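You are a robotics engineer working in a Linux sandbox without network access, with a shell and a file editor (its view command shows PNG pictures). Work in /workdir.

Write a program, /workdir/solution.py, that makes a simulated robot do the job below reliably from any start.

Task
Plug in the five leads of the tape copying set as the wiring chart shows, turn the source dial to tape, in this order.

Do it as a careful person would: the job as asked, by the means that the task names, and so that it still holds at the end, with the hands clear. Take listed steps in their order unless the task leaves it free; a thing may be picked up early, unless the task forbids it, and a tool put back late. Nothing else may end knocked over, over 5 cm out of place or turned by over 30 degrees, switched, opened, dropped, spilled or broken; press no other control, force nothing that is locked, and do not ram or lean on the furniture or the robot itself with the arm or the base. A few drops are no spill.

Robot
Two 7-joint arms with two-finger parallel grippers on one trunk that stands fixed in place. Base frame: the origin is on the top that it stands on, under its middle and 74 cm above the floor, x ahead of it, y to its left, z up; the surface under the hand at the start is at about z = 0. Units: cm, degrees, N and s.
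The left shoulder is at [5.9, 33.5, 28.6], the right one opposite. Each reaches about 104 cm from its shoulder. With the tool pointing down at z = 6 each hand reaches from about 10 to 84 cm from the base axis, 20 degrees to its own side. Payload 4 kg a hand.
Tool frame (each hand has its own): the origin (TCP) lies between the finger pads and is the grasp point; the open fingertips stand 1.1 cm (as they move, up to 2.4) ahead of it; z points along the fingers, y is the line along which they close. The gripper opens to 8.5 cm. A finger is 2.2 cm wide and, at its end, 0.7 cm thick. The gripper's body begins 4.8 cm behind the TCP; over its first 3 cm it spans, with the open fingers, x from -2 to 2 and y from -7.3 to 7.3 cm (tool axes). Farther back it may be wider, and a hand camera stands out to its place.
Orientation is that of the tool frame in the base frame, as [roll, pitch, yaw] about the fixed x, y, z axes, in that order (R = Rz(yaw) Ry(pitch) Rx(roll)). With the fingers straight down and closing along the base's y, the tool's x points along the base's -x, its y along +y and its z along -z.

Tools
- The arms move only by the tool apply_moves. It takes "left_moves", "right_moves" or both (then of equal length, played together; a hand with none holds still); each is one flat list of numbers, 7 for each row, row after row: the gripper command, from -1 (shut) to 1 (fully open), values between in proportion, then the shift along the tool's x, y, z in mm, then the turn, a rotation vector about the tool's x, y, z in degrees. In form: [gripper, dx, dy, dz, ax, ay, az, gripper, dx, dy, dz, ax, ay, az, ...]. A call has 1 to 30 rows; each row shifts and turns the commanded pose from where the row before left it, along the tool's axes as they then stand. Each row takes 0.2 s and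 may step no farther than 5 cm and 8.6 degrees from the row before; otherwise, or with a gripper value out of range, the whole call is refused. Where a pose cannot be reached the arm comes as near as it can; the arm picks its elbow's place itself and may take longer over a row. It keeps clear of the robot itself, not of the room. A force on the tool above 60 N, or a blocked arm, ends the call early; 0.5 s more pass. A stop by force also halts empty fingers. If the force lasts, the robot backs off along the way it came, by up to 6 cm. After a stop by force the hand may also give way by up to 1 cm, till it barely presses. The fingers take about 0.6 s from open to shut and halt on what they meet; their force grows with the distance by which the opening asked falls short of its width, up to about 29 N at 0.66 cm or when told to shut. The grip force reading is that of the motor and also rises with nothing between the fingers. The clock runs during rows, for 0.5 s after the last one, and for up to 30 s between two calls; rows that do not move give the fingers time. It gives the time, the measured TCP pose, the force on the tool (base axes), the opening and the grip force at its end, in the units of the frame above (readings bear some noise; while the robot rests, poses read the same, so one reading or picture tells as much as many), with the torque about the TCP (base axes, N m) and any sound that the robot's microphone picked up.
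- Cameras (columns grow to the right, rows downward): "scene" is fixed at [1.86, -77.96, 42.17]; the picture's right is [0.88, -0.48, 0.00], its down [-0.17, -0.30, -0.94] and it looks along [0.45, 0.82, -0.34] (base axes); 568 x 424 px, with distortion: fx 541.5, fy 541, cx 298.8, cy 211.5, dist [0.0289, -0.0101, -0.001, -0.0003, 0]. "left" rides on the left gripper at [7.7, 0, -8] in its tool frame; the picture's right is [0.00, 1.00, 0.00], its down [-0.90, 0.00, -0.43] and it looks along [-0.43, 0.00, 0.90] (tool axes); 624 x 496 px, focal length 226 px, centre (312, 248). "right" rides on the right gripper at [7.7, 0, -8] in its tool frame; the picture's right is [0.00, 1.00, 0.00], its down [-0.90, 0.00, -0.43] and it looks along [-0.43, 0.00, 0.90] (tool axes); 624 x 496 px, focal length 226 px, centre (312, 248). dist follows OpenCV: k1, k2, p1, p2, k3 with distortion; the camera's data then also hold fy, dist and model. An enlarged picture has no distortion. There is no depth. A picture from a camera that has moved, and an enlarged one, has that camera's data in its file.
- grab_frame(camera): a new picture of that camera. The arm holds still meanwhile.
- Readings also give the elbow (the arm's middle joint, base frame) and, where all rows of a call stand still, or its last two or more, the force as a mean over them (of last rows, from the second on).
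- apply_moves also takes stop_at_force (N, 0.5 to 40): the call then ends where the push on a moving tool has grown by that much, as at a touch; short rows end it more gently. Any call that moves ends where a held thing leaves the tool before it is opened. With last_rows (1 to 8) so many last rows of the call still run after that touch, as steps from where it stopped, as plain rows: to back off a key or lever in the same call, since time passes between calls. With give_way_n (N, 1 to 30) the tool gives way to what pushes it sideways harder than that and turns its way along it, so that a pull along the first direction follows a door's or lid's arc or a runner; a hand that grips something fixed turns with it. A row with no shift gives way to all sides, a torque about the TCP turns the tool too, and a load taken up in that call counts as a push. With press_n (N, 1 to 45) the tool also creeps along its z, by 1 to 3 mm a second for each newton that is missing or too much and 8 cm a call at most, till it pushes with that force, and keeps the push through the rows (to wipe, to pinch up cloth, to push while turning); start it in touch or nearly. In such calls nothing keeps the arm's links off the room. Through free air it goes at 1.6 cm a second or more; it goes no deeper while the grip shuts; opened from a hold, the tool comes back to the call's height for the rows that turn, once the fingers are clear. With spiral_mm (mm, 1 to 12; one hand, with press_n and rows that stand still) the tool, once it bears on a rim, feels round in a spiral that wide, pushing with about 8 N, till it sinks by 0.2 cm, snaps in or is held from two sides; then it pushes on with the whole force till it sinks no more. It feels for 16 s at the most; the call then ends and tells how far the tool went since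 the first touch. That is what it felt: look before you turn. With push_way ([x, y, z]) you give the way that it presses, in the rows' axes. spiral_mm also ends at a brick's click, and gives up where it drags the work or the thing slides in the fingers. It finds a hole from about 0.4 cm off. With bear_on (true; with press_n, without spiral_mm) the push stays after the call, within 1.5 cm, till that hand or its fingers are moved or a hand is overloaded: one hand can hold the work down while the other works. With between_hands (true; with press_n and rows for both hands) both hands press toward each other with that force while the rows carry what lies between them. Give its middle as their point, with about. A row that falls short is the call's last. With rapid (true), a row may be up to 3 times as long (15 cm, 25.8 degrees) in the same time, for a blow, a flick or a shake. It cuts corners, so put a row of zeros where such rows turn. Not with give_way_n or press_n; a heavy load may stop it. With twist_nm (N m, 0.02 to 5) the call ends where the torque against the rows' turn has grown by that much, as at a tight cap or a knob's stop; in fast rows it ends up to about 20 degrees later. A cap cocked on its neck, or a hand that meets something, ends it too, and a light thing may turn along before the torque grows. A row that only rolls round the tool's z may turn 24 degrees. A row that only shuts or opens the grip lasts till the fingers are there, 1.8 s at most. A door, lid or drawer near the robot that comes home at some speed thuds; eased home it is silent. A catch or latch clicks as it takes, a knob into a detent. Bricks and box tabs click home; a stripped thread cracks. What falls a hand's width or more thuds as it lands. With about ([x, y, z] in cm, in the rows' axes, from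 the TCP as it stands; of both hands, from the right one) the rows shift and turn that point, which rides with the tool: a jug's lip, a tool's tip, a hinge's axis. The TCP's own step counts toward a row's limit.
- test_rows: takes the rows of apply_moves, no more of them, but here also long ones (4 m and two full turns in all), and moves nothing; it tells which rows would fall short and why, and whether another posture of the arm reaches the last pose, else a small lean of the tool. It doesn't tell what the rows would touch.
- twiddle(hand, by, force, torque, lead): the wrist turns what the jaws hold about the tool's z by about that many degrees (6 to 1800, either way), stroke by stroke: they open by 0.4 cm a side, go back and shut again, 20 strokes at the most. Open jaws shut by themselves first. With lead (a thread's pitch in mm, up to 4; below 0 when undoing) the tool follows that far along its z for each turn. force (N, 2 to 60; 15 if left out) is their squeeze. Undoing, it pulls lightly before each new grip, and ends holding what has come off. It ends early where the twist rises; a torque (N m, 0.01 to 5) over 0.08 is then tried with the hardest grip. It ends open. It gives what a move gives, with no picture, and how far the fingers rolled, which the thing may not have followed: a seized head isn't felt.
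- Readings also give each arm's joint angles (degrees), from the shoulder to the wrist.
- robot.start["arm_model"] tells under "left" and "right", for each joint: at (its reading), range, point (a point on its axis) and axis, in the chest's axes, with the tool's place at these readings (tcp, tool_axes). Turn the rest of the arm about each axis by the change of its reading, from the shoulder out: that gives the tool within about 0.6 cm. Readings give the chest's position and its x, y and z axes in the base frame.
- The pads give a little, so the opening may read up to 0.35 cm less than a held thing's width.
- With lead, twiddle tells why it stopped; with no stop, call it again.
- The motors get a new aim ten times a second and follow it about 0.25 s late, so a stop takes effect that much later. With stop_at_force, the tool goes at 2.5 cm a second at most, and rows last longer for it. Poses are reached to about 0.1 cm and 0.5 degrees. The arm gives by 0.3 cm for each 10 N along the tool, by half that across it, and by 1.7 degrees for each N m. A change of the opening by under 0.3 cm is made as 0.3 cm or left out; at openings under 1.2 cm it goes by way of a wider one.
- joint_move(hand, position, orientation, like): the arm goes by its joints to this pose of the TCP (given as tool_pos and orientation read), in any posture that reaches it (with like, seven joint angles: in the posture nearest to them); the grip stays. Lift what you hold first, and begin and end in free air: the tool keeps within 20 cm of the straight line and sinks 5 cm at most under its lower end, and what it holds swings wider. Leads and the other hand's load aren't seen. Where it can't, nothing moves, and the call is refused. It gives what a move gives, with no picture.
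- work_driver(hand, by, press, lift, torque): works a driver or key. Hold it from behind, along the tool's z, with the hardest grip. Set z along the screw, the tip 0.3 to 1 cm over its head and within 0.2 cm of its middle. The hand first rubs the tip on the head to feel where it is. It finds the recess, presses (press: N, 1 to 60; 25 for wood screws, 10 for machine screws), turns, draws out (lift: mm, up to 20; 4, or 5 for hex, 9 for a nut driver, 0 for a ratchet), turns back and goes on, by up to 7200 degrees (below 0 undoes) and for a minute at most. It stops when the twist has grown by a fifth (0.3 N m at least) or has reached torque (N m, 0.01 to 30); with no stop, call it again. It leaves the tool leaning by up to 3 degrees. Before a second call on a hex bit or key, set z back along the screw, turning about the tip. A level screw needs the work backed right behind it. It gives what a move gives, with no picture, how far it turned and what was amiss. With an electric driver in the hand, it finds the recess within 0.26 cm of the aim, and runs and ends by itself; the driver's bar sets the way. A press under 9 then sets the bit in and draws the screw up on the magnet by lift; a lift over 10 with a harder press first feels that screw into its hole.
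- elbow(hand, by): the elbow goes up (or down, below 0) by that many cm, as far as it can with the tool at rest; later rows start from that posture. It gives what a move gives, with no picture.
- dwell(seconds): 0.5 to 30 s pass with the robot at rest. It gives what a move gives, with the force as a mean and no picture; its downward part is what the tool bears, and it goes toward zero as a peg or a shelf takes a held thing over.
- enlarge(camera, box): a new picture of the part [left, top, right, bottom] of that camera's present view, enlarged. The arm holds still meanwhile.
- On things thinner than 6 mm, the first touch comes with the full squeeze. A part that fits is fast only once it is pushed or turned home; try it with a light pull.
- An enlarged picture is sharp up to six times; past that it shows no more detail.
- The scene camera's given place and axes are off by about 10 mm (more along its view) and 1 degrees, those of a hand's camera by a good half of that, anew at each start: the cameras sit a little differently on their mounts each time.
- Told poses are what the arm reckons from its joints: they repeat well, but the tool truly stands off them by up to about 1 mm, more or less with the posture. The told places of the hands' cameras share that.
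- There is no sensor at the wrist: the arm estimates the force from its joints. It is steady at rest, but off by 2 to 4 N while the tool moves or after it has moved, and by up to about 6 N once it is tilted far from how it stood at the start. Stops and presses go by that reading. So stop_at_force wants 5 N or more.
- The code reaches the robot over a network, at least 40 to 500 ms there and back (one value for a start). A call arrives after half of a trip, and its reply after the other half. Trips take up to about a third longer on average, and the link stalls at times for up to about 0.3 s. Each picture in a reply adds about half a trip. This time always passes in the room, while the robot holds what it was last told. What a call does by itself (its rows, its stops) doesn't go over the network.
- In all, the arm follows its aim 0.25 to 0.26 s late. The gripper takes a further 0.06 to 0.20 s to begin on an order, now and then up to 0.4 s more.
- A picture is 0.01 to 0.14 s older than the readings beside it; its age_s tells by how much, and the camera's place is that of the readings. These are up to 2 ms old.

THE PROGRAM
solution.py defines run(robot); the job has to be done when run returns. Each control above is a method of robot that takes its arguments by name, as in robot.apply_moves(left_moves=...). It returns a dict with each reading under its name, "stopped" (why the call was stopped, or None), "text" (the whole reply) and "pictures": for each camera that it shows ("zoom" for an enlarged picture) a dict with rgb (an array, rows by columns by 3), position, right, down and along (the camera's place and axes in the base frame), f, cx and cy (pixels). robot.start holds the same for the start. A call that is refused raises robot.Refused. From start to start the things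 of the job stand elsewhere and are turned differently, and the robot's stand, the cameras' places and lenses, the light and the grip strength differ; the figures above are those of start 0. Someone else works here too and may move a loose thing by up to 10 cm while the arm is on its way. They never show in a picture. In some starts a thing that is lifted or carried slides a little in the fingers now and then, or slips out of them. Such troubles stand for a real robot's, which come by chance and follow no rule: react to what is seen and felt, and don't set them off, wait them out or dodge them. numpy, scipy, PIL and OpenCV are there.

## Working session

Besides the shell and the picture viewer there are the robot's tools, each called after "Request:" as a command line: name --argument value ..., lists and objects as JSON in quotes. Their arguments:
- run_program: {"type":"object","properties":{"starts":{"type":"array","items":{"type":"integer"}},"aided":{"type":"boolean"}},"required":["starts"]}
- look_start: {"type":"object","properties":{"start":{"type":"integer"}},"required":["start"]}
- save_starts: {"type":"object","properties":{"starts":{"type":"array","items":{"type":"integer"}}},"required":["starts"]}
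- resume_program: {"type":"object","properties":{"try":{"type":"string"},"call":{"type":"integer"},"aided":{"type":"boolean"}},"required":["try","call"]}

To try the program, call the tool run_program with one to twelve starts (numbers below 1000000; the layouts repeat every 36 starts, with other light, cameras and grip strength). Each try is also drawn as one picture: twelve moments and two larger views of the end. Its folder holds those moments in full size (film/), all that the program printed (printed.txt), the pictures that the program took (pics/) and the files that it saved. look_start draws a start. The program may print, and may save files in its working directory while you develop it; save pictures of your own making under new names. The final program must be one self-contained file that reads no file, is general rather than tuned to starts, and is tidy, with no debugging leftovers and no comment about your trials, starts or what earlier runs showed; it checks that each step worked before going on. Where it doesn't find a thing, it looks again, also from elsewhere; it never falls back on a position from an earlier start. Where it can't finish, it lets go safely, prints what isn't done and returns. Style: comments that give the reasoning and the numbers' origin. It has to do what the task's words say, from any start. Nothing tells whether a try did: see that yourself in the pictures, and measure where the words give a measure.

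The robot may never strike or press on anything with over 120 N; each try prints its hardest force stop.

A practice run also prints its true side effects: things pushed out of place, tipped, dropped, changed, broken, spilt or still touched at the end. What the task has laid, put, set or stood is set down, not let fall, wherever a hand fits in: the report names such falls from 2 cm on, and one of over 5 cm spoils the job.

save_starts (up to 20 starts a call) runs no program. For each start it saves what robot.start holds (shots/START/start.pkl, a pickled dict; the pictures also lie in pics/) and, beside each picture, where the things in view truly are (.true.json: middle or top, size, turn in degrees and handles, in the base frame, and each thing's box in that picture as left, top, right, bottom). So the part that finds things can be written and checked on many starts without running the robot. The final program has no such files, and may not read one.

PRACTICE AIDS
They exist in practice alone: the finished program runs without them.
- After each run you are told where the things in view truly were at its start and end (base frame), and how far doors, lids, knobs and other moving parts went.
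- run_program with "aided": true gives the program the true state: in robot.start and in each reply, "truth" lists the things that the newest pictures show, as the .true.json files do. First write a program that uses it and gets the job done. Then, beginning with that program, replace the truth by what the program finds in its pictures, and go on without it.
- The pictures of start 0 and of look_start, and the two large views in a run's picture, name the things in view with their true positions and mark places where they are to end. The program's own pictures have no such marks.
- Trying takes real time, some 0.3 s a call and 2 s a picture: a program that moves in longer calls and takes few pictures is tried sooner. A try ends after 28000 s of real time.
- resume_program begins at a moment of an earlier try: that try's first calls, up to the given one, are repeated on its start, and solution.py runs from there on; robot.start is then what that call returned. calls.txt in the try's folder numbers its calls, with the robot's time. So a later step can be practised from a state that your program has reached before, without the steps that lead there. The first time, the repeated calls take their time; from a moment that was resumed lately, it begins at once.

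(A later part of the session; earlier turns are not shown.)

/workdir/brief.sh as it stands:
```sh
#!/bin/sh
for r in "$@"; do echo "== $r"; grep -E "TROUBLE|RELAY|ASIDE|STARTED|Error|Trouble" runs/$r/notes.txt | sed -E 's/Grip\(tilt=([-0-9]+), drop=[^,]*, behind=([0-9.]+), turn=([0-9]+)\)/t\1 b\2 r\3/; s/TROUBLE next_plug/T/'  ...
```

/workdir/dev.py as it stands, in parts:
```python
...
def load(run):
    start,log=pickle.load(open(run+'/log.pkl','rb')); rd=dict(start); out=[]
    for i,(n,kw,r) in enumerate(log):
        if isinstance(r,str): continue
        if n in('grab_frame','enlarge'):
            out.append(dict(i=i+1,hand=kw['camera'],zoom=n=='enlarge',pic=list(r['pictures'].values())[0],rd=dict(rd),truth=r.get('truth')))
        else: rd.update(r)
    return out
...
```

Request:
run_program --starts '[36,46,48,53,54,59,60,61,66,67,69,71]'

```text
start 36: the program ran to its end; ended at 1491 s after 785 calls; force stops 0; side effects: none; picture: runs/031_start36/film.png
truly, at the start (base frame, cm): red lead middle [22.2, 26.8, 0.3]; red plug middle [34.3, 28.5, 0.6], turned -97.0 degrees; red plug middle [33.6, 22.1, 0.6], turned -97.0 degrees; yellow lead middle [22.0, 9.1, 0.3]; yellow plug middle [32.3, 15.3, 0.6], turned -74.0 degrees; yellow plug middle [34.1, 9.2, 0.6], turned -74.0 degrees; green lead middle [23.7, 0.2, 0.3]; green plug middle [35.6, 3.3, 0.6], turned -90.0 degrees; green plug middle [35.6, -3.1, 0.6], turned -90.0 degrees; white lead middle [27.1, -20.0, 0.2]; white plug middle [37.9, -17.0, 0.6], turned -75.0 degrees; white plug middle [39.5, -23.2, 0.6], turned -75.0 degrees; blue lead middle [21.0, -26.3, 0.3]; blue plug middle [32.8, -23.9, 0.5], turned -94.0 degrees; blue plug middle [32.3, -30.3, 0.5],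 turned -94.0 degrees; source dial middle [50.8, -6.9, 8.1], turned to 0.0 degrees (shut 0.0, open 120.0)
truly, at the end (base frame, cm): red lead middle [34.3, 2.8, 1.9]; red plug middle [45.9, 8.8, 3.6], turned -89.0 degrees; red plug middle [45.9, -2.8, 3.6], turned -90.0 degrees; yellow lead middle [34.4, 29.3, 1.5]; yellow plug middle [45.7, 34.9, 3.6], turned -89.0 degrees; yellow plug middle [45.6, 24.6, 3.6], turned -90.0 degrees; green lead middle [35.0, -23.7, 1.7]; green plug middle [45.9, -14.5, 3.6], turned -90.0 degrees; green plug middle [45.9, -33.5, 3.6], turned -90.0 degrees; white lead middle [34.8, 8.9, 1.8]; white plug middle [45.9, 12.6, 3.6], turned -89.0 degrees; white plug middle [45.8, 0.8, 3.6], turned -90.0 degrees; blue lead middle [34.3, -16.3, 1.7]; blue plug middle [45.7, -10.6, 3.6], turned -89.0 degrees; blue plug middle [45.5, -22.1, 3.6], turned -91.0 degrees; source dial middle [53.0, -6.9, 8.1], turned to 120.0 degrees (shut 0.0, open 120.0)
truly, parts that move: source dial turns from 0 (shut) to 120 (open) degrees: 0 at the start, 0 to 120 on the way, 120 at the end
real 1714 seated 10 dial True started 0 troubles 1

start 46: the program ran to its end; ended at 1305 s after 700 calls; force stops 0; side effects: none; picture: runs/031_start46/film.png
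truly, at the start (base frame, cm): red lead middle [26.1, 29.7, 0.3]; red plug middle [38.4, 30.3, 0.6], turned -102.0 degrees; red plug middle [37.0, 24.1, 0.6], turned -102.0 degrees; yellow lead middle [21.8, 11.3, 0.3]; yellow plug middle [32.2, 17.5, 0.6], turned -74.0 degrees; yellow plug middle [33.9, 11.4, 0.6], turned -74.0 degrees; green lead middle [28.4, 1.3, 0.3]; green plug middle [40.7, 1.9, 0.6], turned -102.0 degrees; green plug middle [39.3, -4.4, 0.6], turned -102.0 degrees; white lead middle [27.3, -16.5, 0.3]; white plug middle [37.2, -9.2, 0.6], turned -69.0 degrees; white plug middle [39.5, -15.1, 0.6], turned -69.0 degrees; blue lead middle [24.1, -33.0, 0.3]; blue plug middle [34.3, -26.7, 0.5], turned -74.0 degrees; blue plug middle [36.1, -32.8, 0.5], turned -74.0 degrees; source dial middle [52.2, -6.5, 8.1], turned to 0.0 degrees (shut 0.0, open 120.0)
truly, at the end (base frame, cm): red lead middle [34.2, 3.0, 1.9]; red plug middle [45.8, 8.7, 3.6], turned -89.0 degrees; red plug middle [45.8, -2.1, 3.6], turned -91.0 degrees; yellow lead middle [34.3, 28.8, 1.6]; yellow plug middle [45.7, 33.9, 3.6], turned -89.0 degrees; yellow plug middle [45.5, 24.5, 3.6], turned -90.0 degrees; green lead middle [34.8, -23.2, 1.7]; green plug middle [45.5, -13.7, 3.6], turned -91.0 degrees; green plug middle [45.9, -32.8, 3.6], turned -89.0 degrees; white lead middle [34.2, 7.1, 1.8]; white plug middle [45.7, 12.5, 3.6], turned -89.0 degrees; white plug middle [45.9, 1.5, 3.6], turned -91.0 degrees; blue lead middle [34.2, -15.7, 1.7]; blue plug middle [45.4, -9.9, 3.6], turned -90.0 degrees; blue plug middle [45.7, -21.5, 3.6], turned -91.0 degrees; source dial middle [52.8, -6.3, 8.1], turned to 120.0 degrees (shut 0.0, open 120.0)
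truly, parts that move: source dial turns from 0 (shut) to 120 (open) degrees: 0 at the start, 0 to 120 on the way, 120 at the end
real 1510 seated 10 dial True started 0 troubles 0

start 48: the program ran to its end; ended at 1219 s after 753 calls; force stops 0; side effects: none; picture: runs/031_start48/film.png
truly, at the start (base frame, cm): red lead middle [18.1, 21.3, 0.3]; red plug middle [26.2, 30.6, 0.6], turned -56.0 degrees; red plug middle [29.8, 25.3, 0.6], turned -56.0 degrees; yellow lead middle [16.3, 8.6, 0.3]; yellow plug middle [28.2, 6.9, 0.6], turned -113.0 degrees; yellow plug middle [25.7, 1.1, 0.6], turned -113.0 degrees; green lead middle [27.7, -4.0, 0.3]; green plug middle [39.2, 0.4, 0.6], turned -84.0 degrees; green plug middle [39.8, -6.0, 0.6], turned -84.0 degrees; white lead middle [26.7, -15.0, 0.3]; white plug middle [38.9, -14.0, 0.6], turned -100.0 degrees; white plug middle [37.8, -20.3, 0.6], turned -101.0 degrees; blue lead middle [28.3, -23.7, 0.3]; blue plug middle [40.2, -26.0, 0.5], turned -117.0 degrees; blue plug middle [37.3, -31.7, 0.5], turned -116.0 degrees; source dial middle [52.9, -7.0, 8.1], turned to 0.0 degrees (shut 0.0, open 120.0)
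truly, at the end (base frame, cm): red lead middle [34.3, 2.8, 1.9]; red plug middle [45.9, 8.9, 3.6], turned -90.0 degrees; red plug middle [45.9, -3.0, 3.6], turned -90.0 degrees; yellow lead middle [34.4, 28.4, 1.7]; yellow plug middle [45.7, 32.9, 3.7], turned -90.0 degrees; yellow plug middle [45.7, 24.7, 3.6], turned -90.0 degrees; green lead middle [34.9, -23.7, 1.7]; green plug middle [45.8, -14.6, 3.6], turned -90.0 degrees; green plug middle [45.8, -33.4, 3.6], turned -92.0 degrees; white lead middle [34.4, 6.9, 1.8]; white plug middle [45.9, 12.7, 3.6], turned -90.0 degrees; white plug middle [45.9, 0.6, 3.6], turned -90.0 degrees; blue lead middle [34.4, -16.8, 1.7]; blue plug middle [45.6, -10.7, 3.6], turned -90.0 degrees; blue plug middle [45.7, -23.0, 3.6], turned -90.0 degrees; source dial middle [52.9, -7.0, 8.1], turned to 120.0 degrees (shut 0.0, open 120.0)
truly, parts that move: source dial turns from 0 (shut) to 120 (open) degrees: 0 at the start, 0 to 120 on the way, 120 at the end
real 1493 seated 10 dial True started 1 troubles 0

start 53: the program ran to its end; ended at 1261 s after 745 calls; force stops 0; side effects: none; picture: runs/031_start53/film.png
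truly, at the start (base frame, cm): red lead middle [20.5, 36.9, 0.3]; red plug middle [32.3, 40.4, 0.6], turned -88.0 degrees; red plug middle [32.5, 34.0, 0.6], turned -89.0 degrees; yellow lead middle [22.2, 24.4, 0.3]; yellow plug middle [33.9, 21.6, 0.6], turned -118.0 degrees; yellow plug middle [30.9, 16.0, 0.6], turned -118.0 degrees; green lead middle [23.5, 2.5, 0.3]; green plug middle [35.1, 6.5, 0.6], turned -86.0 degrees; green plug middle [35.5, 0.1, 0.6], turned -86.0 degrees; white lead middle [23.8, -11.0, 0.3]; white plug middle [34.3, -5.3, 0.6], turned -72.0 degrees; white plug middle [36.3, -11.4, 0.6], turned -72.0 degrees; blue lead middle [10.5, -19.0, 0.3]; blue plug middle [22.1, -15.7, 0.5], turned -89.0 degrees; blue plug middle [22.2, -22.1, 0.5], turned -89.0 degrees; source dial middle [46.6, -2.1, 8.1], turned to 0.0 degrees (shut 0.0, open 120.0)
truly, at the end (base frame, cm): red lead middle [29.3, 7.7, 1.9]; red plug middle [40.9, 13.7, 3.6], turned -90.0 degrees; red plug middle [40.9, 2.0, 3.6], turned -91.0 degrees; yellow lead middle [29.4, 33.5, 1.6]; yellow plug middle [40.7, 38.2, 3.6], turned -91.0 degrees; yellow plug middle [40.7, 29.5, 3.6], turned -90.0 degrees; green lead middle [30.2, -19.8, 1.8]; green plug middle [40.8, -9.6, 3.6], turned -90.0 degrees; green plug middle [40.9, -30.6, 3.6], turned -91.0 degrees; white lead middle [29.4, 12.2, 1.8]; white plug middle [40.9, 17.5, 3.6], turned -90.0 degrees; white plug middle [40.9, 5.6, 3.6], turned -91.0 degrees; blue lead middle [29.4, -11.9, 1.7]; blue plug middle [40.6, -5.7, 3.6], turned -89.0 degrees; blue plug middle [40.7, -18.2, 3.6], turned -90.0 degrees; source dial middle [47.9, -2.0, 8.1], turned to 120.0 degrees (shut 0.0, open 120.0)
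truly, parts that move: source dial turns from 0 (shut) to 120 (open) degrees: 0 at the start, 0 to 120 on the way, 120 at the end
real 1458 seated 10 dial True started 0 troubles 0

start 54: the program ran to its end; ended at 1170 s after 687 calls; force stops 0; side effects: none; picture: runs/031_start54/film.png
truly, at the start (base frame, cm): red lead middle [28.5, 35.0, 0.3]; red plug middle [40.8, 35.1, 0.6], turned -105.0 degrees; red plug middle [39.2, 28.9, 0.6], turned -105.0 degrees; yellow lead middle [27.8, 11.1, 0.3]; yellow plug middle [37.4, 18.4, 0.6], turned -68.0 degrees; yellow plug middle [39.8, 12.5, 0.6], turned -68.0 degrees; green lead middle [22.4, 2.4, 0.3]; green plug middle [34.5, 4.6, 0.6], turned -95.0 degrees; green plug middle [34.0, -1.8, 0.6], turned -95.0 degrees; white lead middle [24.1, -11.2, 0.3]; white plug middle [35.1, -5.7, 0.6], turned -79.0 degrees; white plug middle [36.3, -12.0, 0.6], turned -79.0 degrees; blue lead middle [25.3, -19.9, 0.3]; blue plug middle [37.2, -17.8, 0.5], turned -96.0 degrees; blue plug middle [36.5, -24.2, 0.5], turned -96.0 degrees; source dial middle [52.9, -2.0, 8.1], turned to 0.0 degrees (shut 0.0, open 120.0)
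truly, at the end (base frame, cm): red lead middle [34.4, 7.9, 1.9]; red plug middle [45.9, 14.0, 3.6], turned -90.0 degrees; red plug middle [45.9, 2.0, 3.6], turned -90.0 degrees; yellow lead middle [34.5, 35.3, 1.6]; yellow plug middle [45.7, 41.4, 3.6], turned -90.0 degrees; yellow plug middle [45.7, 29.8, 3.6], turned -90.0 degrees; green lead middle [34.9, -18.4, 1.7]; green plug middle [45.9, -9.6, 3.6], turned -90.0 degrees; green plug middle [45.9, -27.7, 3.6], turned -90.0 degrees; white lead middle [34.4, 11.5, 1.8]; white plug middle [46.0, 17.8, 3.6], turned -90.0 degrees; white plug middle [45.9, 5.6, 3.6], turned -90.0 degrees; blue lead middle [34.4, -11.7, 1.7]; blue plug middle [45.7, -5.7, 3.6], turned -89.0 degrees; blue plug middle [45.7, -17.8, 3.5], turned -91.0 degrees; source dial middle [53.0, -2.0, 8.1], turned to 120.0 degrees (shut 0.0, open 120.0)
truly, parts that move: source dial turns from 0 (shut) to 120 (open) degrees: 0 at the start, 0 to 120 on the way, 120 at the end
real 1371 seated 10 dial True started 0 troubles 0

start 59: the program ran to its end; ended at 1564 s after 916 calls; force stops 0; side effects: none; picture: runs/031_start59/film.png
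truly, at the start (base frame, cm): red lead middle [21.3, 16.1, 0.3]; red plug middle [33.1, 19.6, 0.6], turned -88.0 degrees; red plug middle [33.3, 13.2, 0.6], turned -88.0 degrees; yellow lead middle [14.2, 1.5, 0.3]; yellow plug middle [25.9, 4.7, 0.6], turned -90.0 degrees; yellow plug middle [25.9, -1.7, 0.6], turned -90.0 degrees; green lead middle [24.7, -15.4, 0.3]; green plug middle [34.5, -8.0, 0.6], turned -68.0 degrees; green plug middle [36.9, -13.9, 0.6], turned -68.0 degrees; white lead middle [23.1, -26.6, 0.3]; white plug middle [34.9, -23.2, 0.6], turned -89.0 degrees; white plug middle [35.0, -29.6, 0.6], turned -89.0 degrees; blue lead middle [21.2, -36.3, 0.3]; blue plug middle [33.1, -38.0, 0.5], turned -114.0 degrees; blue plug middle [30.5, -43.8, 0.5], turned -114.0 degrees; source dial middle [47.9, -17.0, 8.1], turned to 0.0 degrees (shut 0.0, open 120.0)
truly, at the end (base frame, cm): red lead middle [29.3, -7.2, 1.9]; red plug middle [40.9, -1.3, 3.6], turned -90.0 degrees; red plug middle [40.8, -12.8, 3.6], turned -91.0 degrees; yellow lead middle [29.4, 18.7, 1.7]; yellow plug middle [40.7, 24.0, 3.7], turned -90.0 degrees; yellow plug middle [40.7, 14.5, 3.6], turned -90.0 degrees; green lead middle [29.7, -33.2, 1.7]; green plug middle [40.6, -24.4, 3.6], turned -91.0 degrees; green plug middle [40.9, -42.4, 3.6], turned -90.0 degrees; white lead middle [29.3, -3.3, 1.8]; white plug middle [40.9, 2.5, 3.6], turned -90.0 degrees; white plug middle [40.9, -9.2, 3.6], turned -91.0 degrees; blue lead middle [29.2, -26.4, 1.8]; blue plug middle [40.4, -20.5, 3.6], turned -91.0 degrees; blue plug middle [40.7, -32.7, 3.6], turned -92.0 degrees; source dial middle [47.8, -16.9, 8.1], turned to 120.0 degrees (shut 0.0, open 120.0)
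truly, parts that move: source dial turns from 0 (shut) to 120 (open) degrees: 0 at the start, 0 to 120 on the way, 120 at the end
real 1789 seated 10 dial True started 1 troubles 3

start 60: the program ran to its end; ended at 1167 s after 690 calls; force stops 0; side effects: none; picture: runs/031_start60/film.png
truly, at the start (base frame, cm): red lead middle [30.2, 21.2, 0.3]; red plug middle [38.3, 30.7, 0.6], turned -54.0 degrees; red plug middle [41.6, 25.1, 0.6], turned -58.0 degrees; yellow lead middle [28.7, 11.5, 0.3]; yellow plug middle [39.3, 16.5, 0.6], turned -77.0 degrees; yellow plug middle [41.0, 10.4, 0.6], turned -84.0 degrees; green lead middle [23.0, -5.2, 0.3]; green plug middle [34.9, -1.8, 0.6], turned -89.0 degrees; green plug middle [35.0, -8.2, 0.6], turned -89.0 degrees; white lead middle [26.3, -15.6, 0.3]; white plug middle [38.6, -15.5, 0.6], turned -105.0 degrees; white plug middle [37.0, -21.7, 0.6], turned -105.0 degrees; blue lead middle [27.9, -33.3, 0.3]; blue plug middle [38.1, -26.8, 0.5], turned -73.0 degrees; blue plug middle [39.9, -32.9, 0.5], turned -73.0 degrees; source dial middle [51.7, -6.6, 8.1], turned to 0.0 degrees (shut 0.0, open 120.0)
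truly, at the end (base frame, cm): red lead middle [34.3, 3.0, 1.9]; red plug middle [45.9, 8.7, 3.6], turned -90.0 degrees; red plug middle [45.8, -2.3, 3.6], turned -91.0 degrees; yellow lead middle [34.4, 28.5, 1.6]; yellow plug middle [45.7, 33.2, 3.6], turned -92.0 degrees; yellow plug middle [45.7, 24.5, 3.6], turned -90.0 degrees; green lead middle [34.8, -23.2, 1.7]; green plug middle [45.6, -13.9, 3.6], turned -91.0 degrees; green plug middle [45.9, -32.8, 3.6], turned -90.0 degrees; white lead middle [34.3, 7.0, 1.8]; white plug middle [45.9, 12.5, 3.6], turned -90.0 degrees; white plug middle [45.8, 1.3, 3.6], turned -91.0 degrees; blue lead middle [34.3, -16.1, 1.7]; blue plug middle [45.4, -10.0, 3.6], turned -91.0 degrees; blue plug middle [45.6, -22.2, 3.6], turned -90.0 degrees; source dial middle [52.8, -6.5, 8.1], turned to 120.0 degrees (shut 0.0, open 120.0)
truly, parts that move: source dial turns from 0 (shut) to 120 (open) degrees: 0 at the start, 0 to 120 on the way, 120 at the end
real 1443 seated 10 dial True started 0 troubles 0

start 61: the program ran to its end; ended at 1278 s after 727 calls; force stops 0; side effects: none; picture: runs/031_start61/film.png
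truly, at the start (base frame, cm): red lead middle [25.5, 27.4, 0.4]; red plug middle [37.2, 31.6, 0.6], turned -82.0 degrees; red plug middle [37.5, 26.2, 0.6], turned -85.0 degrees; yellow lead middle [28.4, 19.4, 0.3]; yellow plug middle [40.4, 17.1, 0.6], turned -109.0 degrees; yellow plug middle [37.4, 11.6, 0.6], turned -119.0 degrees; green lead middle [26.7, -1.2, 0.3]; green plug middle [38.9, 0.1, 0.6], turned -99.0 degrees; green plug middle [37.9, -6.2, 0.6], turned -99.0 degrees; white lead middle [26.9, -14.2, 0.3]; white plug middle [38.6, -10.3, 0.6], turned -87.0 degrees; white plug middle [38.9, -16.7, 0.6], turned -87.0 degrees; blue lead middle [19.9, -25.0, 0.3]; blue plug middle [31.6, -22.2, 0.5], turned -92.0 degrees; blue plug middle [31.4, -28.6, 0.5], turned -92.0 degrees; source dial middle [51.1, -6.3, 8.1], turned to 0.0 degrees (shut 0.0, open 120.0)
truly, at the end (base frame, cm): red lead middle [34.2, 3.1, 1.9]; red plug middle [45.9, 8.7, 3.6], turned -90.0 degrees; red plug middle [45.8, -2.2, 3.6], turned -91.0 degrees; yellow lead middle [34.4, 27.9, 1.6]; yellow plug middle [45.7, 32.4, 3.6], turned -90.0 degrees; yellow plug middle [45.7, 24.5, 3.6], turned -90.0 degrees; green lead middle [35.0, -24.0, 1.8]; green plug middle [45.6, -13.8, 3.6], turned -91.0 degrees; green plug middle [45.8, -34.6, 3.6], turned -90.0 degrees; white lead middle [34.3, 7.1, 1.8]; white plug middle [45.9, 12.5, 3.6], turned -90.0 degrees; white plug middle [45.9, 1.4, 3.6], turned -91.0 degrees; blue lead middle [34.3, -16.3, 1.7]; blue plug middle [45.5, -9.9, 3.6], turned -91.0 degrees; blue plug middle [45.7, -23.0, 3.6], turned -92.0 degrees; source dial middle [52.8, -6.3, 8.1], turned to 120.0 degrees (shut 0.0, open 120.0)
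truly, parts that move: source dial turns from 0 (shut) to 120 (open) degrees: 0 at the start, 0 to 120 on the way, 120 at the end
real 1518 seated 10 dial True started 0 troubles 0

start 66: the program ran to its end; ended at 1345 s after 694 calls; force stops 0; side effects: none; picture: runs/031_start66/film.png
truly, at the start (base frame, cm): red lead middle [24.8, 23.9, 0.3]; red plug middle [35.3, 30.1, 0.6], turned -74.0 degrees; red plug middle [37.1, 24.0, 0.6], turned -74.0 degrees; yellow lead middle [26.0, 11.0, 0.3]; yellow plug middle [37.0, 16.1, 0.6], turned -80.0 degrees; yellow plug middle [38.0, 9.8, 0.6], turned -80.0 degrees; green lead middle [25.4, -1.9, 0.3]; green plug middle [37.4, -4.7, 0.6], turned -118.0 degrees; green plug middle [34.4, -10.3, 0.6], turned -118.0 degrees; white lead middle [27.5, -22.0, 0.2]; white plug middle [38.3, -17.4, 0.6], turned -74.0 degrees; white plug middle [40.0, -23.5, 0.6], turned -74.0 degrees; blue lead middle [25.0, -35.3, 0.3]; blue plug middle [32.9, -26.2, 0.5], turned -57.0 degrees; blue plug middle [36.4, -31.5, 0.5], turned -57.0 degrees; source dial middle [52.1, -12.4, 8.1], turned to 0.0 degrees (shut 0.0, open 120.0)
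truly, at the end (base frame, cm): red lead middle [34.3, -2.5, 1.9]; red plug middle [45.9, 3.4, 3.6], turned -90.0 degrees; red plug middle [45.8, -8.0, 3.6], turned -91.0 degrees; yellow lead middle [34.3, 22.8, 1.6]; yellow plug middle [45.6, 27.4, 3.6], turned -90.0 degrees; yellow plug middle [45.7, 19.2, 3.6], turned -90.0 degrees; green lead middle [35.1, -30.0, 1.7]; green plug middle [45.6, -19.6, 3.6], turned -91.0 degrees; green plug middle [45.9, -40.5, 3.6], turned -89.0 degrees; white lead middle [34.5, 2.7, 1.8]; white plug middle [45.9, 7.2, 3.6], turned -90.0 degrees; white plug middle [45.9, -4.4, 3.6], turned -91.0 degrees; blue lead middle [34.3, -22.1, 1.8]; blue plug middle [45.4, -15.7, 3.6], turned -91.0 degrees; blue plug middle [45.7, -28.8, 3.6], turned -90.0 degrees; source dial middle [52.8, -12.1, 8.1], turned to 120.0 degrees (shut 0.0, open 120.0)
truly, parts that move: source dial turns from 0 (shut) to 120 (open) degrees: 0 at the start, 0 to 120 on the way, 120 at the end
real 1533 seated 10 dial True started 0 troubles 0

start 67: the program ran to its end; ended at 1289 s after 690 calls; force stops 0; side effects: none; picture: runs/031_start67/film.png
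truly, at the start (base frame, cm): red lead middle [27.3, 30.9, 0.3]; red plug middle [39.6, 30.2, 0.6], turned -108.0 degrees; red plug middle [37.6, 24.1, 0.6], turned -108.0 degrees; yellow lead middle [21.9, 15.6, 0.3]; yellow plug middle [33.9, 17.1, 0.6], turned -98.0 degrees; yellow plug middle [33.0, 10.8, 0.6], turned -98.0 degrees; green lead middle [28.4, 4.4, 0.3]; green plug middle [40.7, 3.9, 0.6], turned -107.0 degrees; green plug middle [38.8, -2.2, 0.6], turned -107.0 degrees; white lead middle [26.4, -11.6, 0.3]; white plug middle [38.0, -7.5, 0.6], turned -85.0 degrees; white plug middle [38.5, -13.9, 0.6], turned -85.0 degrees; blue lead middle [22.6, -22.2, 0.3]; blue plug middle [34.6, -21.8, 0.5], turned -103.0 degrees; blue plug middle [33.1, -28.0, 0.5], turned -103.0 degrees; source dial middle [52.9, -7.0, 8.1], turned to 0.0 degrees (shut 0.0, open 120.0)
truly, at the end (base frame, cm): red lead middle [34.2, 2.4, 1.9]; red plug middle [45.9, 7.9, 3.6], turned -90.0 degrees; red plug middle [45.8, -3.0, 3.6], turned -90.0 degrees; yellow lead middle [34.3, 28.3, 1.6]; yellow plug middle [45.5, 33.6, 3.6], turned -90.0 degrees; yellow plug middle [45.7, 23.7, 3.6], turned -90.0 degrees; green lead middle [34.8, -23.4, 1.7]; green plug middle [45.8, -14.7, 3.6], turned -90.0 degrees; green plug middle [45.9, -32.6, 3.6], turned -90.0 degrees; white lead middle [34.2, 6.2, 1.8]; white plug middle [45.9, 11.7, 3.6], turned -90.0 degrees; white plug middle [45.8, 0.6, 3.6], turned -90.0 degrees; blue lead middle [34.3, -16.6, 1.7]; blue plug middle [45.6, -10.8, 3.6], turned -90.0 degrees; blue plug middle [45.6, -22.8, 3.5], turned -91.0 degrees; source dial middle [52.9, -7.1, 8.1], turned to 120.0 degrees (shut 0.0, open 120.0)
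truly, parts that move: source dial turns from 0 (shut) to 120 (open) degrees: 0 at the start, 0 to 120 on the way, 120 at the end
real 1512 seated 10 dial True started 0 troubles 1

start 69: the program ran to its end; ended at 1308 s after 733 calls; force stops 0; side effects: none; picture: runs/031_start69/film.png
truly, at the start (base frame, cm): red lead middle [20.4, 24.3, 0.3]; red plug middle [32.1, 28.0, 0.6], turned -88.0 degrees; red plug middle [32.4, 21.6, 0.6], turned -88.0 degrees; yellow lead middle [18.7, 1.9, 0.3]; yellow plug middle [28.1, 9.5, 0.6], turned -66.0 degrees; yellow plug middle [30.7, 3.7, 0.6], turned -66.0 degrees; green lead middle [25.7, -6.4, 0.3]; green plug middle [36.5, -0.6, 0.6], turned -77.0 degrees; green plug middle [38.0, -6.8, 0.6], turned -77.0 degrees; white lead middle [23.1, -20.9, 0.3]; white plug middle [33.7, -14.6, 0.6], turned -74.0 degrees; white plug middle [35.4, -20.8, 0.6], turned -74.0 degrees; blue lead middle [23.2, -34.0, 0.3]; blue plug middle [33.5, -27.7, 0.5], turned -74.0 degrees; blue plug middle [35.2, -33.9, 0.5], turned -74.0 degrees; source dial middle [50.6, -12.5, 8.1], turned to 0.0 degrees (shut 0.0, open 120.0)
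truly, at the end (base frame, cm): red lead middle [34.3, -2.0, 1.9]; red plug middle [45.9, 4.2, 3.6], turned -90.0 degrees; red plug middle [45.7, -8.1, 3.6], turned -91.0 degrees; yellow lead middle [34.4, 24.4, 1.6]; yellow plug middle [45.7, 29.8, 3.6], turned -89.0 degrees; yellow plug middle [45.7, 20.0, 3.6], turned -90.0 degrees; green lead middle [34.8, -29.1, 1.7]; green plug middle [45.5, -19.7, 3.6], turned -91.0 degrees; green plug middle [45.9, -38.6, 3.6], turned -89.0 degrees; white lead middle [34.3, 1.8, 1.8]; white plug middle [45.9, 8.0, 3.6], turned -90.0 degrees; white plug middle [45.8, -4.5, 3.6], turned -91.0 degrees; blue lead middle [34.3, -22.2, 1.8]; blue plug middle [45.3, -15.8, 3.6], turned -90.0 degrees; blue plug middle [45.7, -28.6, 3.6], turned -91.0 degrees; source dial middle [52.7, -12.2, 8.1], turned to 120.0 degrees (shut 0.0, open 120.0)
truly, parts that move: source dial turns from 0 (shut) to 120 (open) degrees: 0 at the start, 0 to 120 on the way, 120 at the end
real 1504 seated 10 dial True started 1 troubles 0

start 71: the program ran to its end; ended at 1289 s after 732 calls; force stops 0; side effects: none; picture: runs/031_start71/film.png
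truly, at the start (base frame, cm): red lead middle [15.9, 22.6, 0.3]; red plug middle [28.0, 21.4, 0.6], turned -111.0 degrees; red plug middle [25.8, 15.2, 0.6], turned -113.0 degrees; yellow lead middle [25.7, 15.0, 0.3]; yellow plug middle [37.7, 14.5, 0.6], turned -108.0 degrees; yellow plug middle [35.8, 8.4, 0.6], turned -108.0 degrees; green lead middle [23.1, -6.5, 0.3]; green plug middle [33.4, 1.4, 0.6], turned -62.0 degrees; green plug middle [34.2, -4.1, 0.6], turned -61.0 degrees; white lead middle [27.6, -13.9, 0.4]; white plug middle [39.8, -12.1, 0.6], turned -89.0 degrees; white plug middle [39.0, -18.2, 0.6], turned -99.0 degrees; blue lead middle [23.9, -21.7, 0.3]; blue plug middle [35.3, -25.8, 0.5], turned -126.0 degrees; blue plug middle [31.6, -31.0, 0.5], turned -126.0 degrees; source dial middle [50.9, -7.0, 8.1], turned to 0.0 degrees (shut 0.0, open 120.0)
truly, at the end (base frame, cm): red lead middle [34.3, 3.0, 1.7]; red plug middle [45.8, 9.0, 3.6], turned -90.0 degrees; red plug middle [45.8, -2.7, 3.6], turned -91.0 degrees; yellow lead middle [34.4, 30.4, 1.6]; yellow plug middle [45.7, 36.5, 3.6], turned -90.0 degrees; yellow plug middle [45.6, 24.8, 3.6], turned -91.0 degrees; green lead middle [34.8, -23.6, 1.7]; green plug middle [45.5, -14.3, 3.6], turned -91.0 degrees; green plug middle [45.9, -33.0, 3.6], turned -91.0 degrees; white lead middle [35.6, 7.2, 2.1]; white plug middle [45.9, 12.8, 3.6], turned 90.0 degrees; white plug middle [45.9, 0.9, 3.6], turned 88.0 degrees; blue lead middle [34.3, -16.5, 1.7]; blue plug middle [45.4, -10.4, 3.6], turned -91.0 degrees; blue plug middle [45.6, -23.1, 3.6], turned -92.0 degrees; source dial middle [52.8, -6.8, 8.1], turned to 120.0 degrees (shut 0.0, open 120.0)
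truly, parts that move: source dial turns from 0 (shut) to 120 (open) degrees: 0 at the start, 0 to 120 on the way, 120 at the end
real 1578 seated 10 dial True started 0 troubles 0
```

```bash
cd /workdir; ./brief.sh 031_start36 031_start48 031_start59 031_start67 031_start69 | grep -v ASIDE; for r in runs/031_*; do echo -n "${r#runs/031_} "; grep "in socket" $r/notes.txt | tail -10 | sed -E 's/.*\[ *([-0-9.]+) .*like ([0-9.]+)/\1/' | tr '\n' ' '; echo -n " | minlike "; grep "in socket" $r/notes.txt | awk '{print $NF}' | sort -n | head -1; done; grep -h " dial " runs/031_*/notes.txt | awk '{print $NF}' | tr '\n' ' '; grep -h "pushed" runs/031_*/notes.txt | awk '{print $6}' | sort | uniq -c
```

```text
== 031_start36
543 T Trouble('the blue plug missed its socket')
676 RELAY green right t-10 b1.68 r0 [ 31.34 -44.35   0.6 ] yaw -80 to [ 39.95 -33.01   0.6 ] -15.977052111074277 cost 2.2 of 48
== 031_start48
513 STARTED ('battery pack', '9V OUT') [0.1, 3.0, -3.8] [-0.27 -0.08  0.07]
650 RELAY green right t-10 b1.68 r0 [ 31.54 -44.39   0.6 ] yaw -80 to [ 40.   -33.05   0.6 ] -15.674033206429685 cost 2.1 of 46
== 031_start59
215 T Unreachable('the right arm does not reach all the way from [34. -8.  5.]')
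542 STARTED ('battery pack', '9V OUT') [-1.9, 1.0, 0.2] [ 0.2  -0.1   0.27]
588 T Trouble('the yellow plug sits askew in the fingers')
722 T Trouble('the blue plug missed its socket')
== 031_start67
522 T Trouble('the blue plug missed its socket')
== 031_start69
575 STARTED ('disk drive', 'DATA') [0.3, 0.9, 0.8] [-0.62  0.06  0.33]
start36 0.03 0.07 0.03 0.03 0.03 0.03 0.03 0. 0.03 0.03  | minlike 0.00
start46 0.03 0. 0.03 0.03 0.03 0.03 0.03 0.13 0.13 0.03  | minlike 0.94
start48 0. 0.03 0.03 0.03 0.03 0.03 0.03 0.03 0.03 0.03  | minlike 0.96
start53 0.16 0.03 0.03 0.03 0.03 0.03 0.03 0.03 0.03 0.03  | minlike 0.95
start54 0.03 0.03 0.03 0.03 0. 0.03 0. -0. 0.03 0.03  | minlike 0.96
start59 0.03 0.03 0.03 0.03 0.03 0.03 0. 0. 0.03 0.03  | minlike 0.13
start60 0.03 0.03 0.03 0.03 0.03 0.03 0.03 0.03 0.03 -0.  | minlike 0.95
start61 0.03 0.03 0.03 0.03 0.03 0.03 0. 0.03 0.03 0.03  | minlike 0.91
start66 0.03 0.03 0.03 0.03 0.03 0.03 -0. -0. 0.03 0.03  | minlike 0.88
start67 0.03 0.03 0.03 0.03 0.03 0.03 0.03 0.03 0.03 0.03  | minlike 0.13
start69 0.03 0.03 0.03 0.03 0. 0. 0.03 0.03 0.03 0.03  | minlike 0.94
start71 0.03 0. 0.03 0.03 0.03 0.03 0.03 0.03 0.13 0.03  | minlike 0.95
60.0 2.0] -60.2 60.0 0.1] -61.1 60.2 -1.2] -60.1 60.0 1.1] -60.2 60.3 2.2] -59.8 60.4 0.0] -61.1 60.0 -0.7] -61.4 59.5 -1.5] -60.9 59.8 0.8] -61.3 60.1 2.4] -60.5 60.2 1.1] -61.0 59.9 0.5] -61.5       3 -0.14
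      3 -0.34
    124 0.06
      8 0.26
      3 0.46
```

View /workdir/runs/031_start59/film.png

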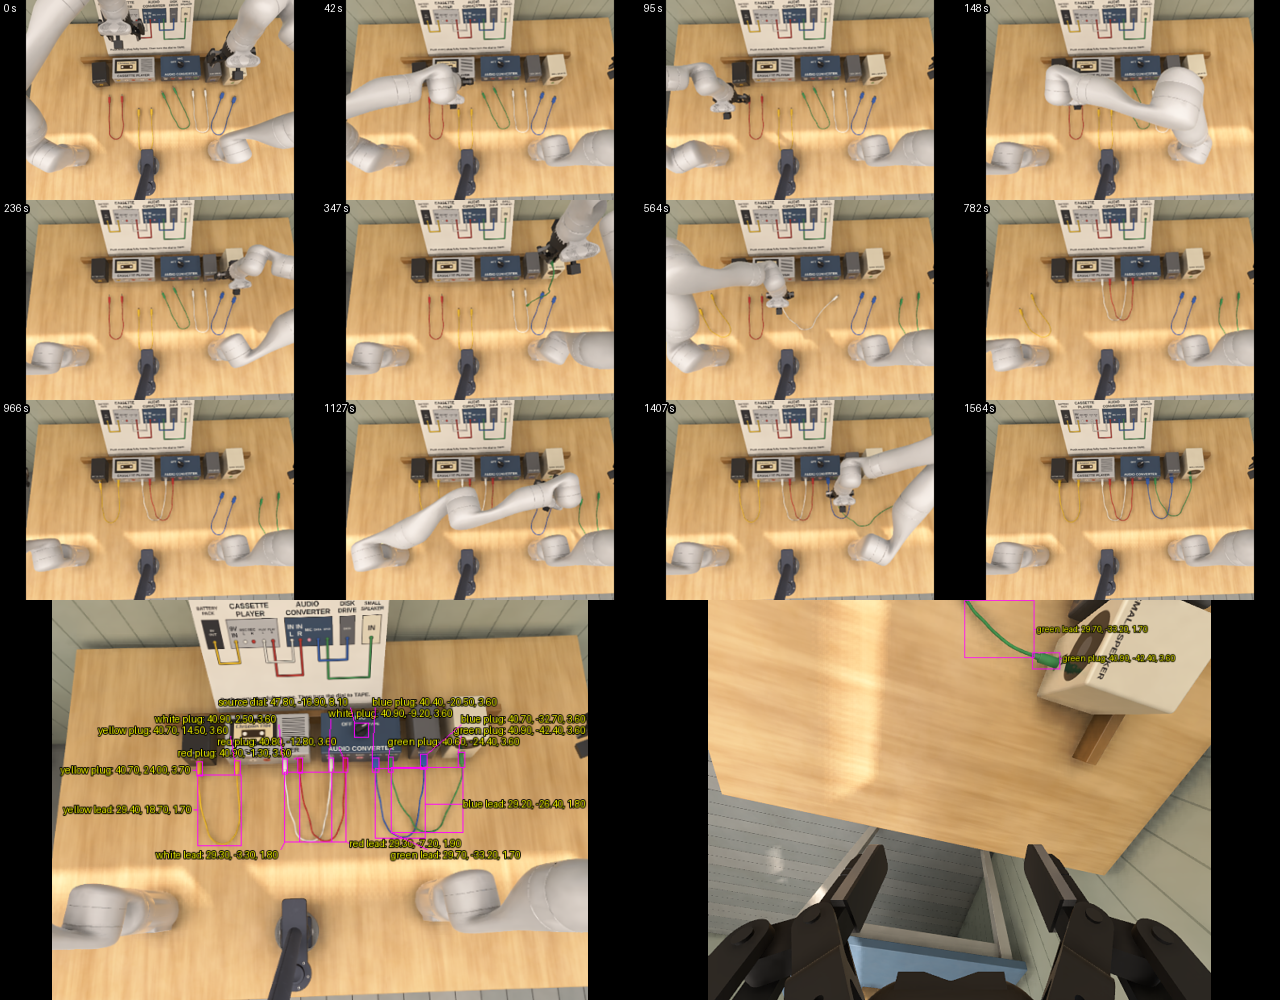

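```bash
cd /workdir && for p in "36 543" "59 722" "67 522"; do set -- $p; echo "== $1"; grep -v "   step" runs/031_start$1/notes.txt | awk -v c=$2 '$1>c-48 && $1<c+40' | cut -c1-135; done
```

```text
== 36
501 PLAN left blue ('audio converter', 'DATA') 9 cost 0.4
513 socket audio converter DATA [ 47.09 -10.7    3.75] yaw -1.0 pattern 0.1 like 0.78 share 1.00
519 stereo [ 32.99 -24.13   0.55] dip -1.1 apart 36 [0.9, 0.9]
519 plug [ 34.29 -24.22   0.5 ] yaw -4 dip -0
524 picked gap 1.68 high -0.08 grip 33.1
526 held -0.32 gap 1.68
529 pushed short 0.94 higher 0.06 [0.2, -0.4, 0.0] False
532 pushed short 1.00 higher 0.26 [1.6, 0.2, 1.3] False
535 pushed short 0.94 higher -0.14 [1.2, -0.2, -0.7] False
538 pushed short 1.02 higher 0.46 [0.1, -0.8, 0.5] False
541 pushed short 1.05 higher -0.34 [0.0, 0.0, 1.0] False
543 TROUBLE next_plug Trouble('the blue plug missed its socket')
552 in socket ('audio converter', 'DATA') [2.89 3.44] yaw -27.0 like 0.00
556 PLAN left blue ('audio converter', 'DATA') 9 cost 0.3
567 socket audio converter DATA [ 47.06 -10.71   3.75] yaw -0.7 pattern -1.0 like 0.77 share 1.00
573 stereo [ 39.06 -10.67   0.54] dip 1.0 apart 40 [0.91, 0.91]
573 plug [ 40.36 -10.7    0.5 ] yaw -1 dip 0
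578 picked gap 1.68 high -0.00 grip 32.9
580 held -0.21 gap 1.68
== 59
681 PLAN left blue ('disk drive', 'DATA') 18 cost 3.4
692 socket disk drive DATA [ 41.99 -32.63   3.67] yaw -0.6 pattern -0.1 like 0.80 share 1.00
698 stereo [ 30.83 -43.74   0.7 ] dip 1.1 apart 36 [0.87, 0.87]
698 plug [ 31.62 -44.77   0.5 ] yaw -52 dip 0
703 picked gap 1.68 high -0.02 grip 32.8
705 held -0.29 gap 1.73
708 pushed short 0.76 higher 0.06 [-2.1, 2.5, -1.3] False
711 pushed short 0.72 higher 0.26 [-3.3, 0.5, -0.5] False
714 pushed short 0.95 higher -0.14 [-3.0, 0.1, -0.4] False
717 pushed short 0.98 higher 0.46 [-4.0, -0.8, 0.2] False
720 pushed short 0.94 higher -0.34 [-3.5, -0.6, -2.5] False
722 TROUBLE next_plug Trouble('the blue plug missed its socket')
731 in socket ('disk drive', 'DATA') [ 2.66 -1.1 ] yaw 21.0 like 0.13
735 PLAN left blue ('disk drive', 'DATA') 18 cost 2.0
746 socket disk drive DATA [ 42.03 -32.71   3.65] yaw -0.7 pattern -0.6 like 0.68 share 1.00
752 stereo [ 34.47 -32.85   0.61] dip 1.3 apart 32 [0.92, 0.92]
752 plug [ 35.66 -33.37   0.5 ] yaw -24 dip 0
757 picked gap 1.73 high -0.04 grip 32.7
759 held -0.04 gap 1.68
== 67
481 PLAN left blue ('disk drive', 'DATA') 9 cost 0.6
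492 socket disk drive DATA [ 47.16 -22.87   3.71] yaw -1.1 pattern -0.8 like 0.79 share 1.00
498 stereo [ 33.66 -27.97   0.59] dip 0.0 apart 44 [0.89, 0.93]
498 plug [ 34.53 -28.94   0.5 ] yaw -48 dip 0
503 picked gap 1.67 high -0.08 grip 37.6
505 held -0.08 gap 1.67
508 pushed short 0.74 higher 0.06 [-0.3, -0.5, -1.4] False
511 pushed short 0.93 higher 0.26 [-1.3, -0.9, -0.9] False
514 pushed short 0.97 higher -0.14 [0.1, -3.0, -1.6] False
517 pushed short 0.93 higher 0.46 [1.6, -3.0, -1.7] False
520 pushed short 0.97 higher -0.34 [-1.3, -1.1, -1.0] False
522 TROUBLE next_plug Trouble('the blue plug missed its socket')
531 in socket ('disk drive', 'DATA') [ 2.67 -0.15] yaw 6.0 like 0.13
535 PLAN right blue ('disk drive', 'DATA') 9 cost 0.6
543 socket disk drive DATA [ 47.06 -22.83   3.65] yaw -0.8 pattern -1.1 like 0.79 share 1.00
549 stereo [ 39.45 -22.98   0.47] dip 0.0 apart 40 [0.91, 0.93]
549 plug [ 40.62 -23.54   0.5 ] yaw -26 dip 0
554 picked gap 1.67 high 0.04 grip 38.1
556 held -0.21 gap 1.67
559 pushed short 0.52 higher 0.06 [0.9, -1.2, -1.6] False
```

```bash
cd /workdir && cp -r src src_031 && python3 - <<'EOF'
import pickle,glob
s=pickle.load(open(sorted(glob.glob('shots/*/start.pkl'))[0],'rb'))
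m=s['arm_model']['left']
print(type(m), m.keys() if isinstance(m,dict) else len(m))
js=m['joints'] if isinstance(m,dict) and 'joints' in m else m
for j in (js if isinstance(js,list) else js.items()): print(j)
EOF
cat src/[a-m]_*.py | grep -v "note(" | awk 'length>128 {n++} END {print n" long lines"}'; cat src/[a-m]_*.py | grep -v "note(" | awk 'length>128 {print length": "$0}' | cut -c1-200
```

```text
<class 'dict'> dict_keys(['at', 'range', 'point', 'axis', 'slides', 'tcp', 'tool_axes'])
('at', [-9.37, 17.76, -45.87, 83.61, 12.7, 83.9, 143.52])
('range', [[-175.0, 175.0], [-126.0, 126.0], [-175.0, 175.0], [2.0, 145.0], [-175.0, 175.0], [-117.0, 117.0], [-175.0, 175.0]])
('point', [[6.0, 33.0, -12.83], [5.91, 33.53, 0.0], [12.14, 35.2, 20.04], [18.11, 35.74, 40.21], [34.43, 22.91, 38.17], [42.89, 16.64, 37.05], [42.89, 16.61, 20.31]])
('axis', [[0.0, 0.0, -1.0], [-0.1628, 0.9867, 0.0], [0.3009, 0.0497, 0.9524], [0.5611, 0.7983, -0.2189], [0.7998, -0.591, -0.105], [0.5942, 0.8043, -0.0003], [0.0008, -0.0009, -1.0]])
('slides', [False, False, False, False, False, False, False])
('tcp', [42.9, 16.6, 6.1])
('tool_axes', [[-1.0, -0.0004, -0.0008], [-0.0004, 1.0, -0.0009], [0.0008, -0.0009, -1.0]])
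16 long lines
131:         return self.play(self.rows([(self.place + distance * way, self.axes)], step=max(step, distance / 29)), stop_at_force=force)
130:         return min(min(reach - NEAREST, FARTHEST - reach, (210.0 - roll) / 5, (roll + 130.0) / 5) for reach, _, roll in stretches)
131:         return self.front + np.asarray(ahead)[..., None] * heading(self.yaw) + np.asarray(left)[..., None] * heading(self.yaw + 90)
133:             off_middle = np.linalg.norm(view.project(points) - view.project(points[seen].mean(0)), axis=-1) if seen.any() else np.inf
134:         return cv2.remap(image.astype(np.float32, copy=False), rows[..., 1], rows[..., 0], cv2.INTER_LINEAR).reshape(cells.shape[:-1])
134:         return Plug(lead, np.array([*pose[:2], lead.height / 2]) + BODY / 2 * heading(pose[2]), wrapped(pose[2]), float(scores.max()))
129:                     np.linalg.norm(spine - other.at(np.linspace(-BODY - RELIEF, 0, 12)), axis=-1).min() > 0.8 for other in kept):
131:         share = (view.sample(rim[:, None] + steps[:, None] * frame[:, 0], tints) - wood) @ lead.tint / np.dot(lead.tint, lead.tint)
131:                 table = self.table_map([view], middle[0] + np.array([-9, 9]), middle[1] + np.array([-9, 9]), 0.05, lead.height / 2)
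142:             points = [(plug.front + CARRY * UP, plug.yaw), (plug.at(-6) + HANGING * UP, plug.yaw), *((spot + point, yaw) for point in laying)]
133:         anchor = next((self.devices[name].socket(label) for name, label in lead.ends if self.state((name, label)) is not None), None)
145:             cost = np.linalg.norm(spot.front - goal) + 300 * np.mean(table.value(taken, spot.at(*patch((-6, 2.5), (-2.2, 2.2), 0.15).T)) > 0.5) \
141:                     min((then.cost for then in plans_for(dataclasses.replace(spot, yaw=spot.yaw + turn))), default=8) for turn in (-15, 15)])
139:         spans = [sorted(self.devices[name].socket(label)[1] for name, label in earlier.ends) for earlier in LEADS[:LEADS.index(plug.lead)]]
134:         plans = [dataclasses.replace(plan, cost=plan.cost + 1.5 * (len(plugs) > 1 and leftward == bool(index)) + 4 * (index != place))
132:         undone = [f"the {lead.colour} lead is not home in {end[1]} of the {end[0]}" for lead, end in SOCKETS if not self.state(end)]
```

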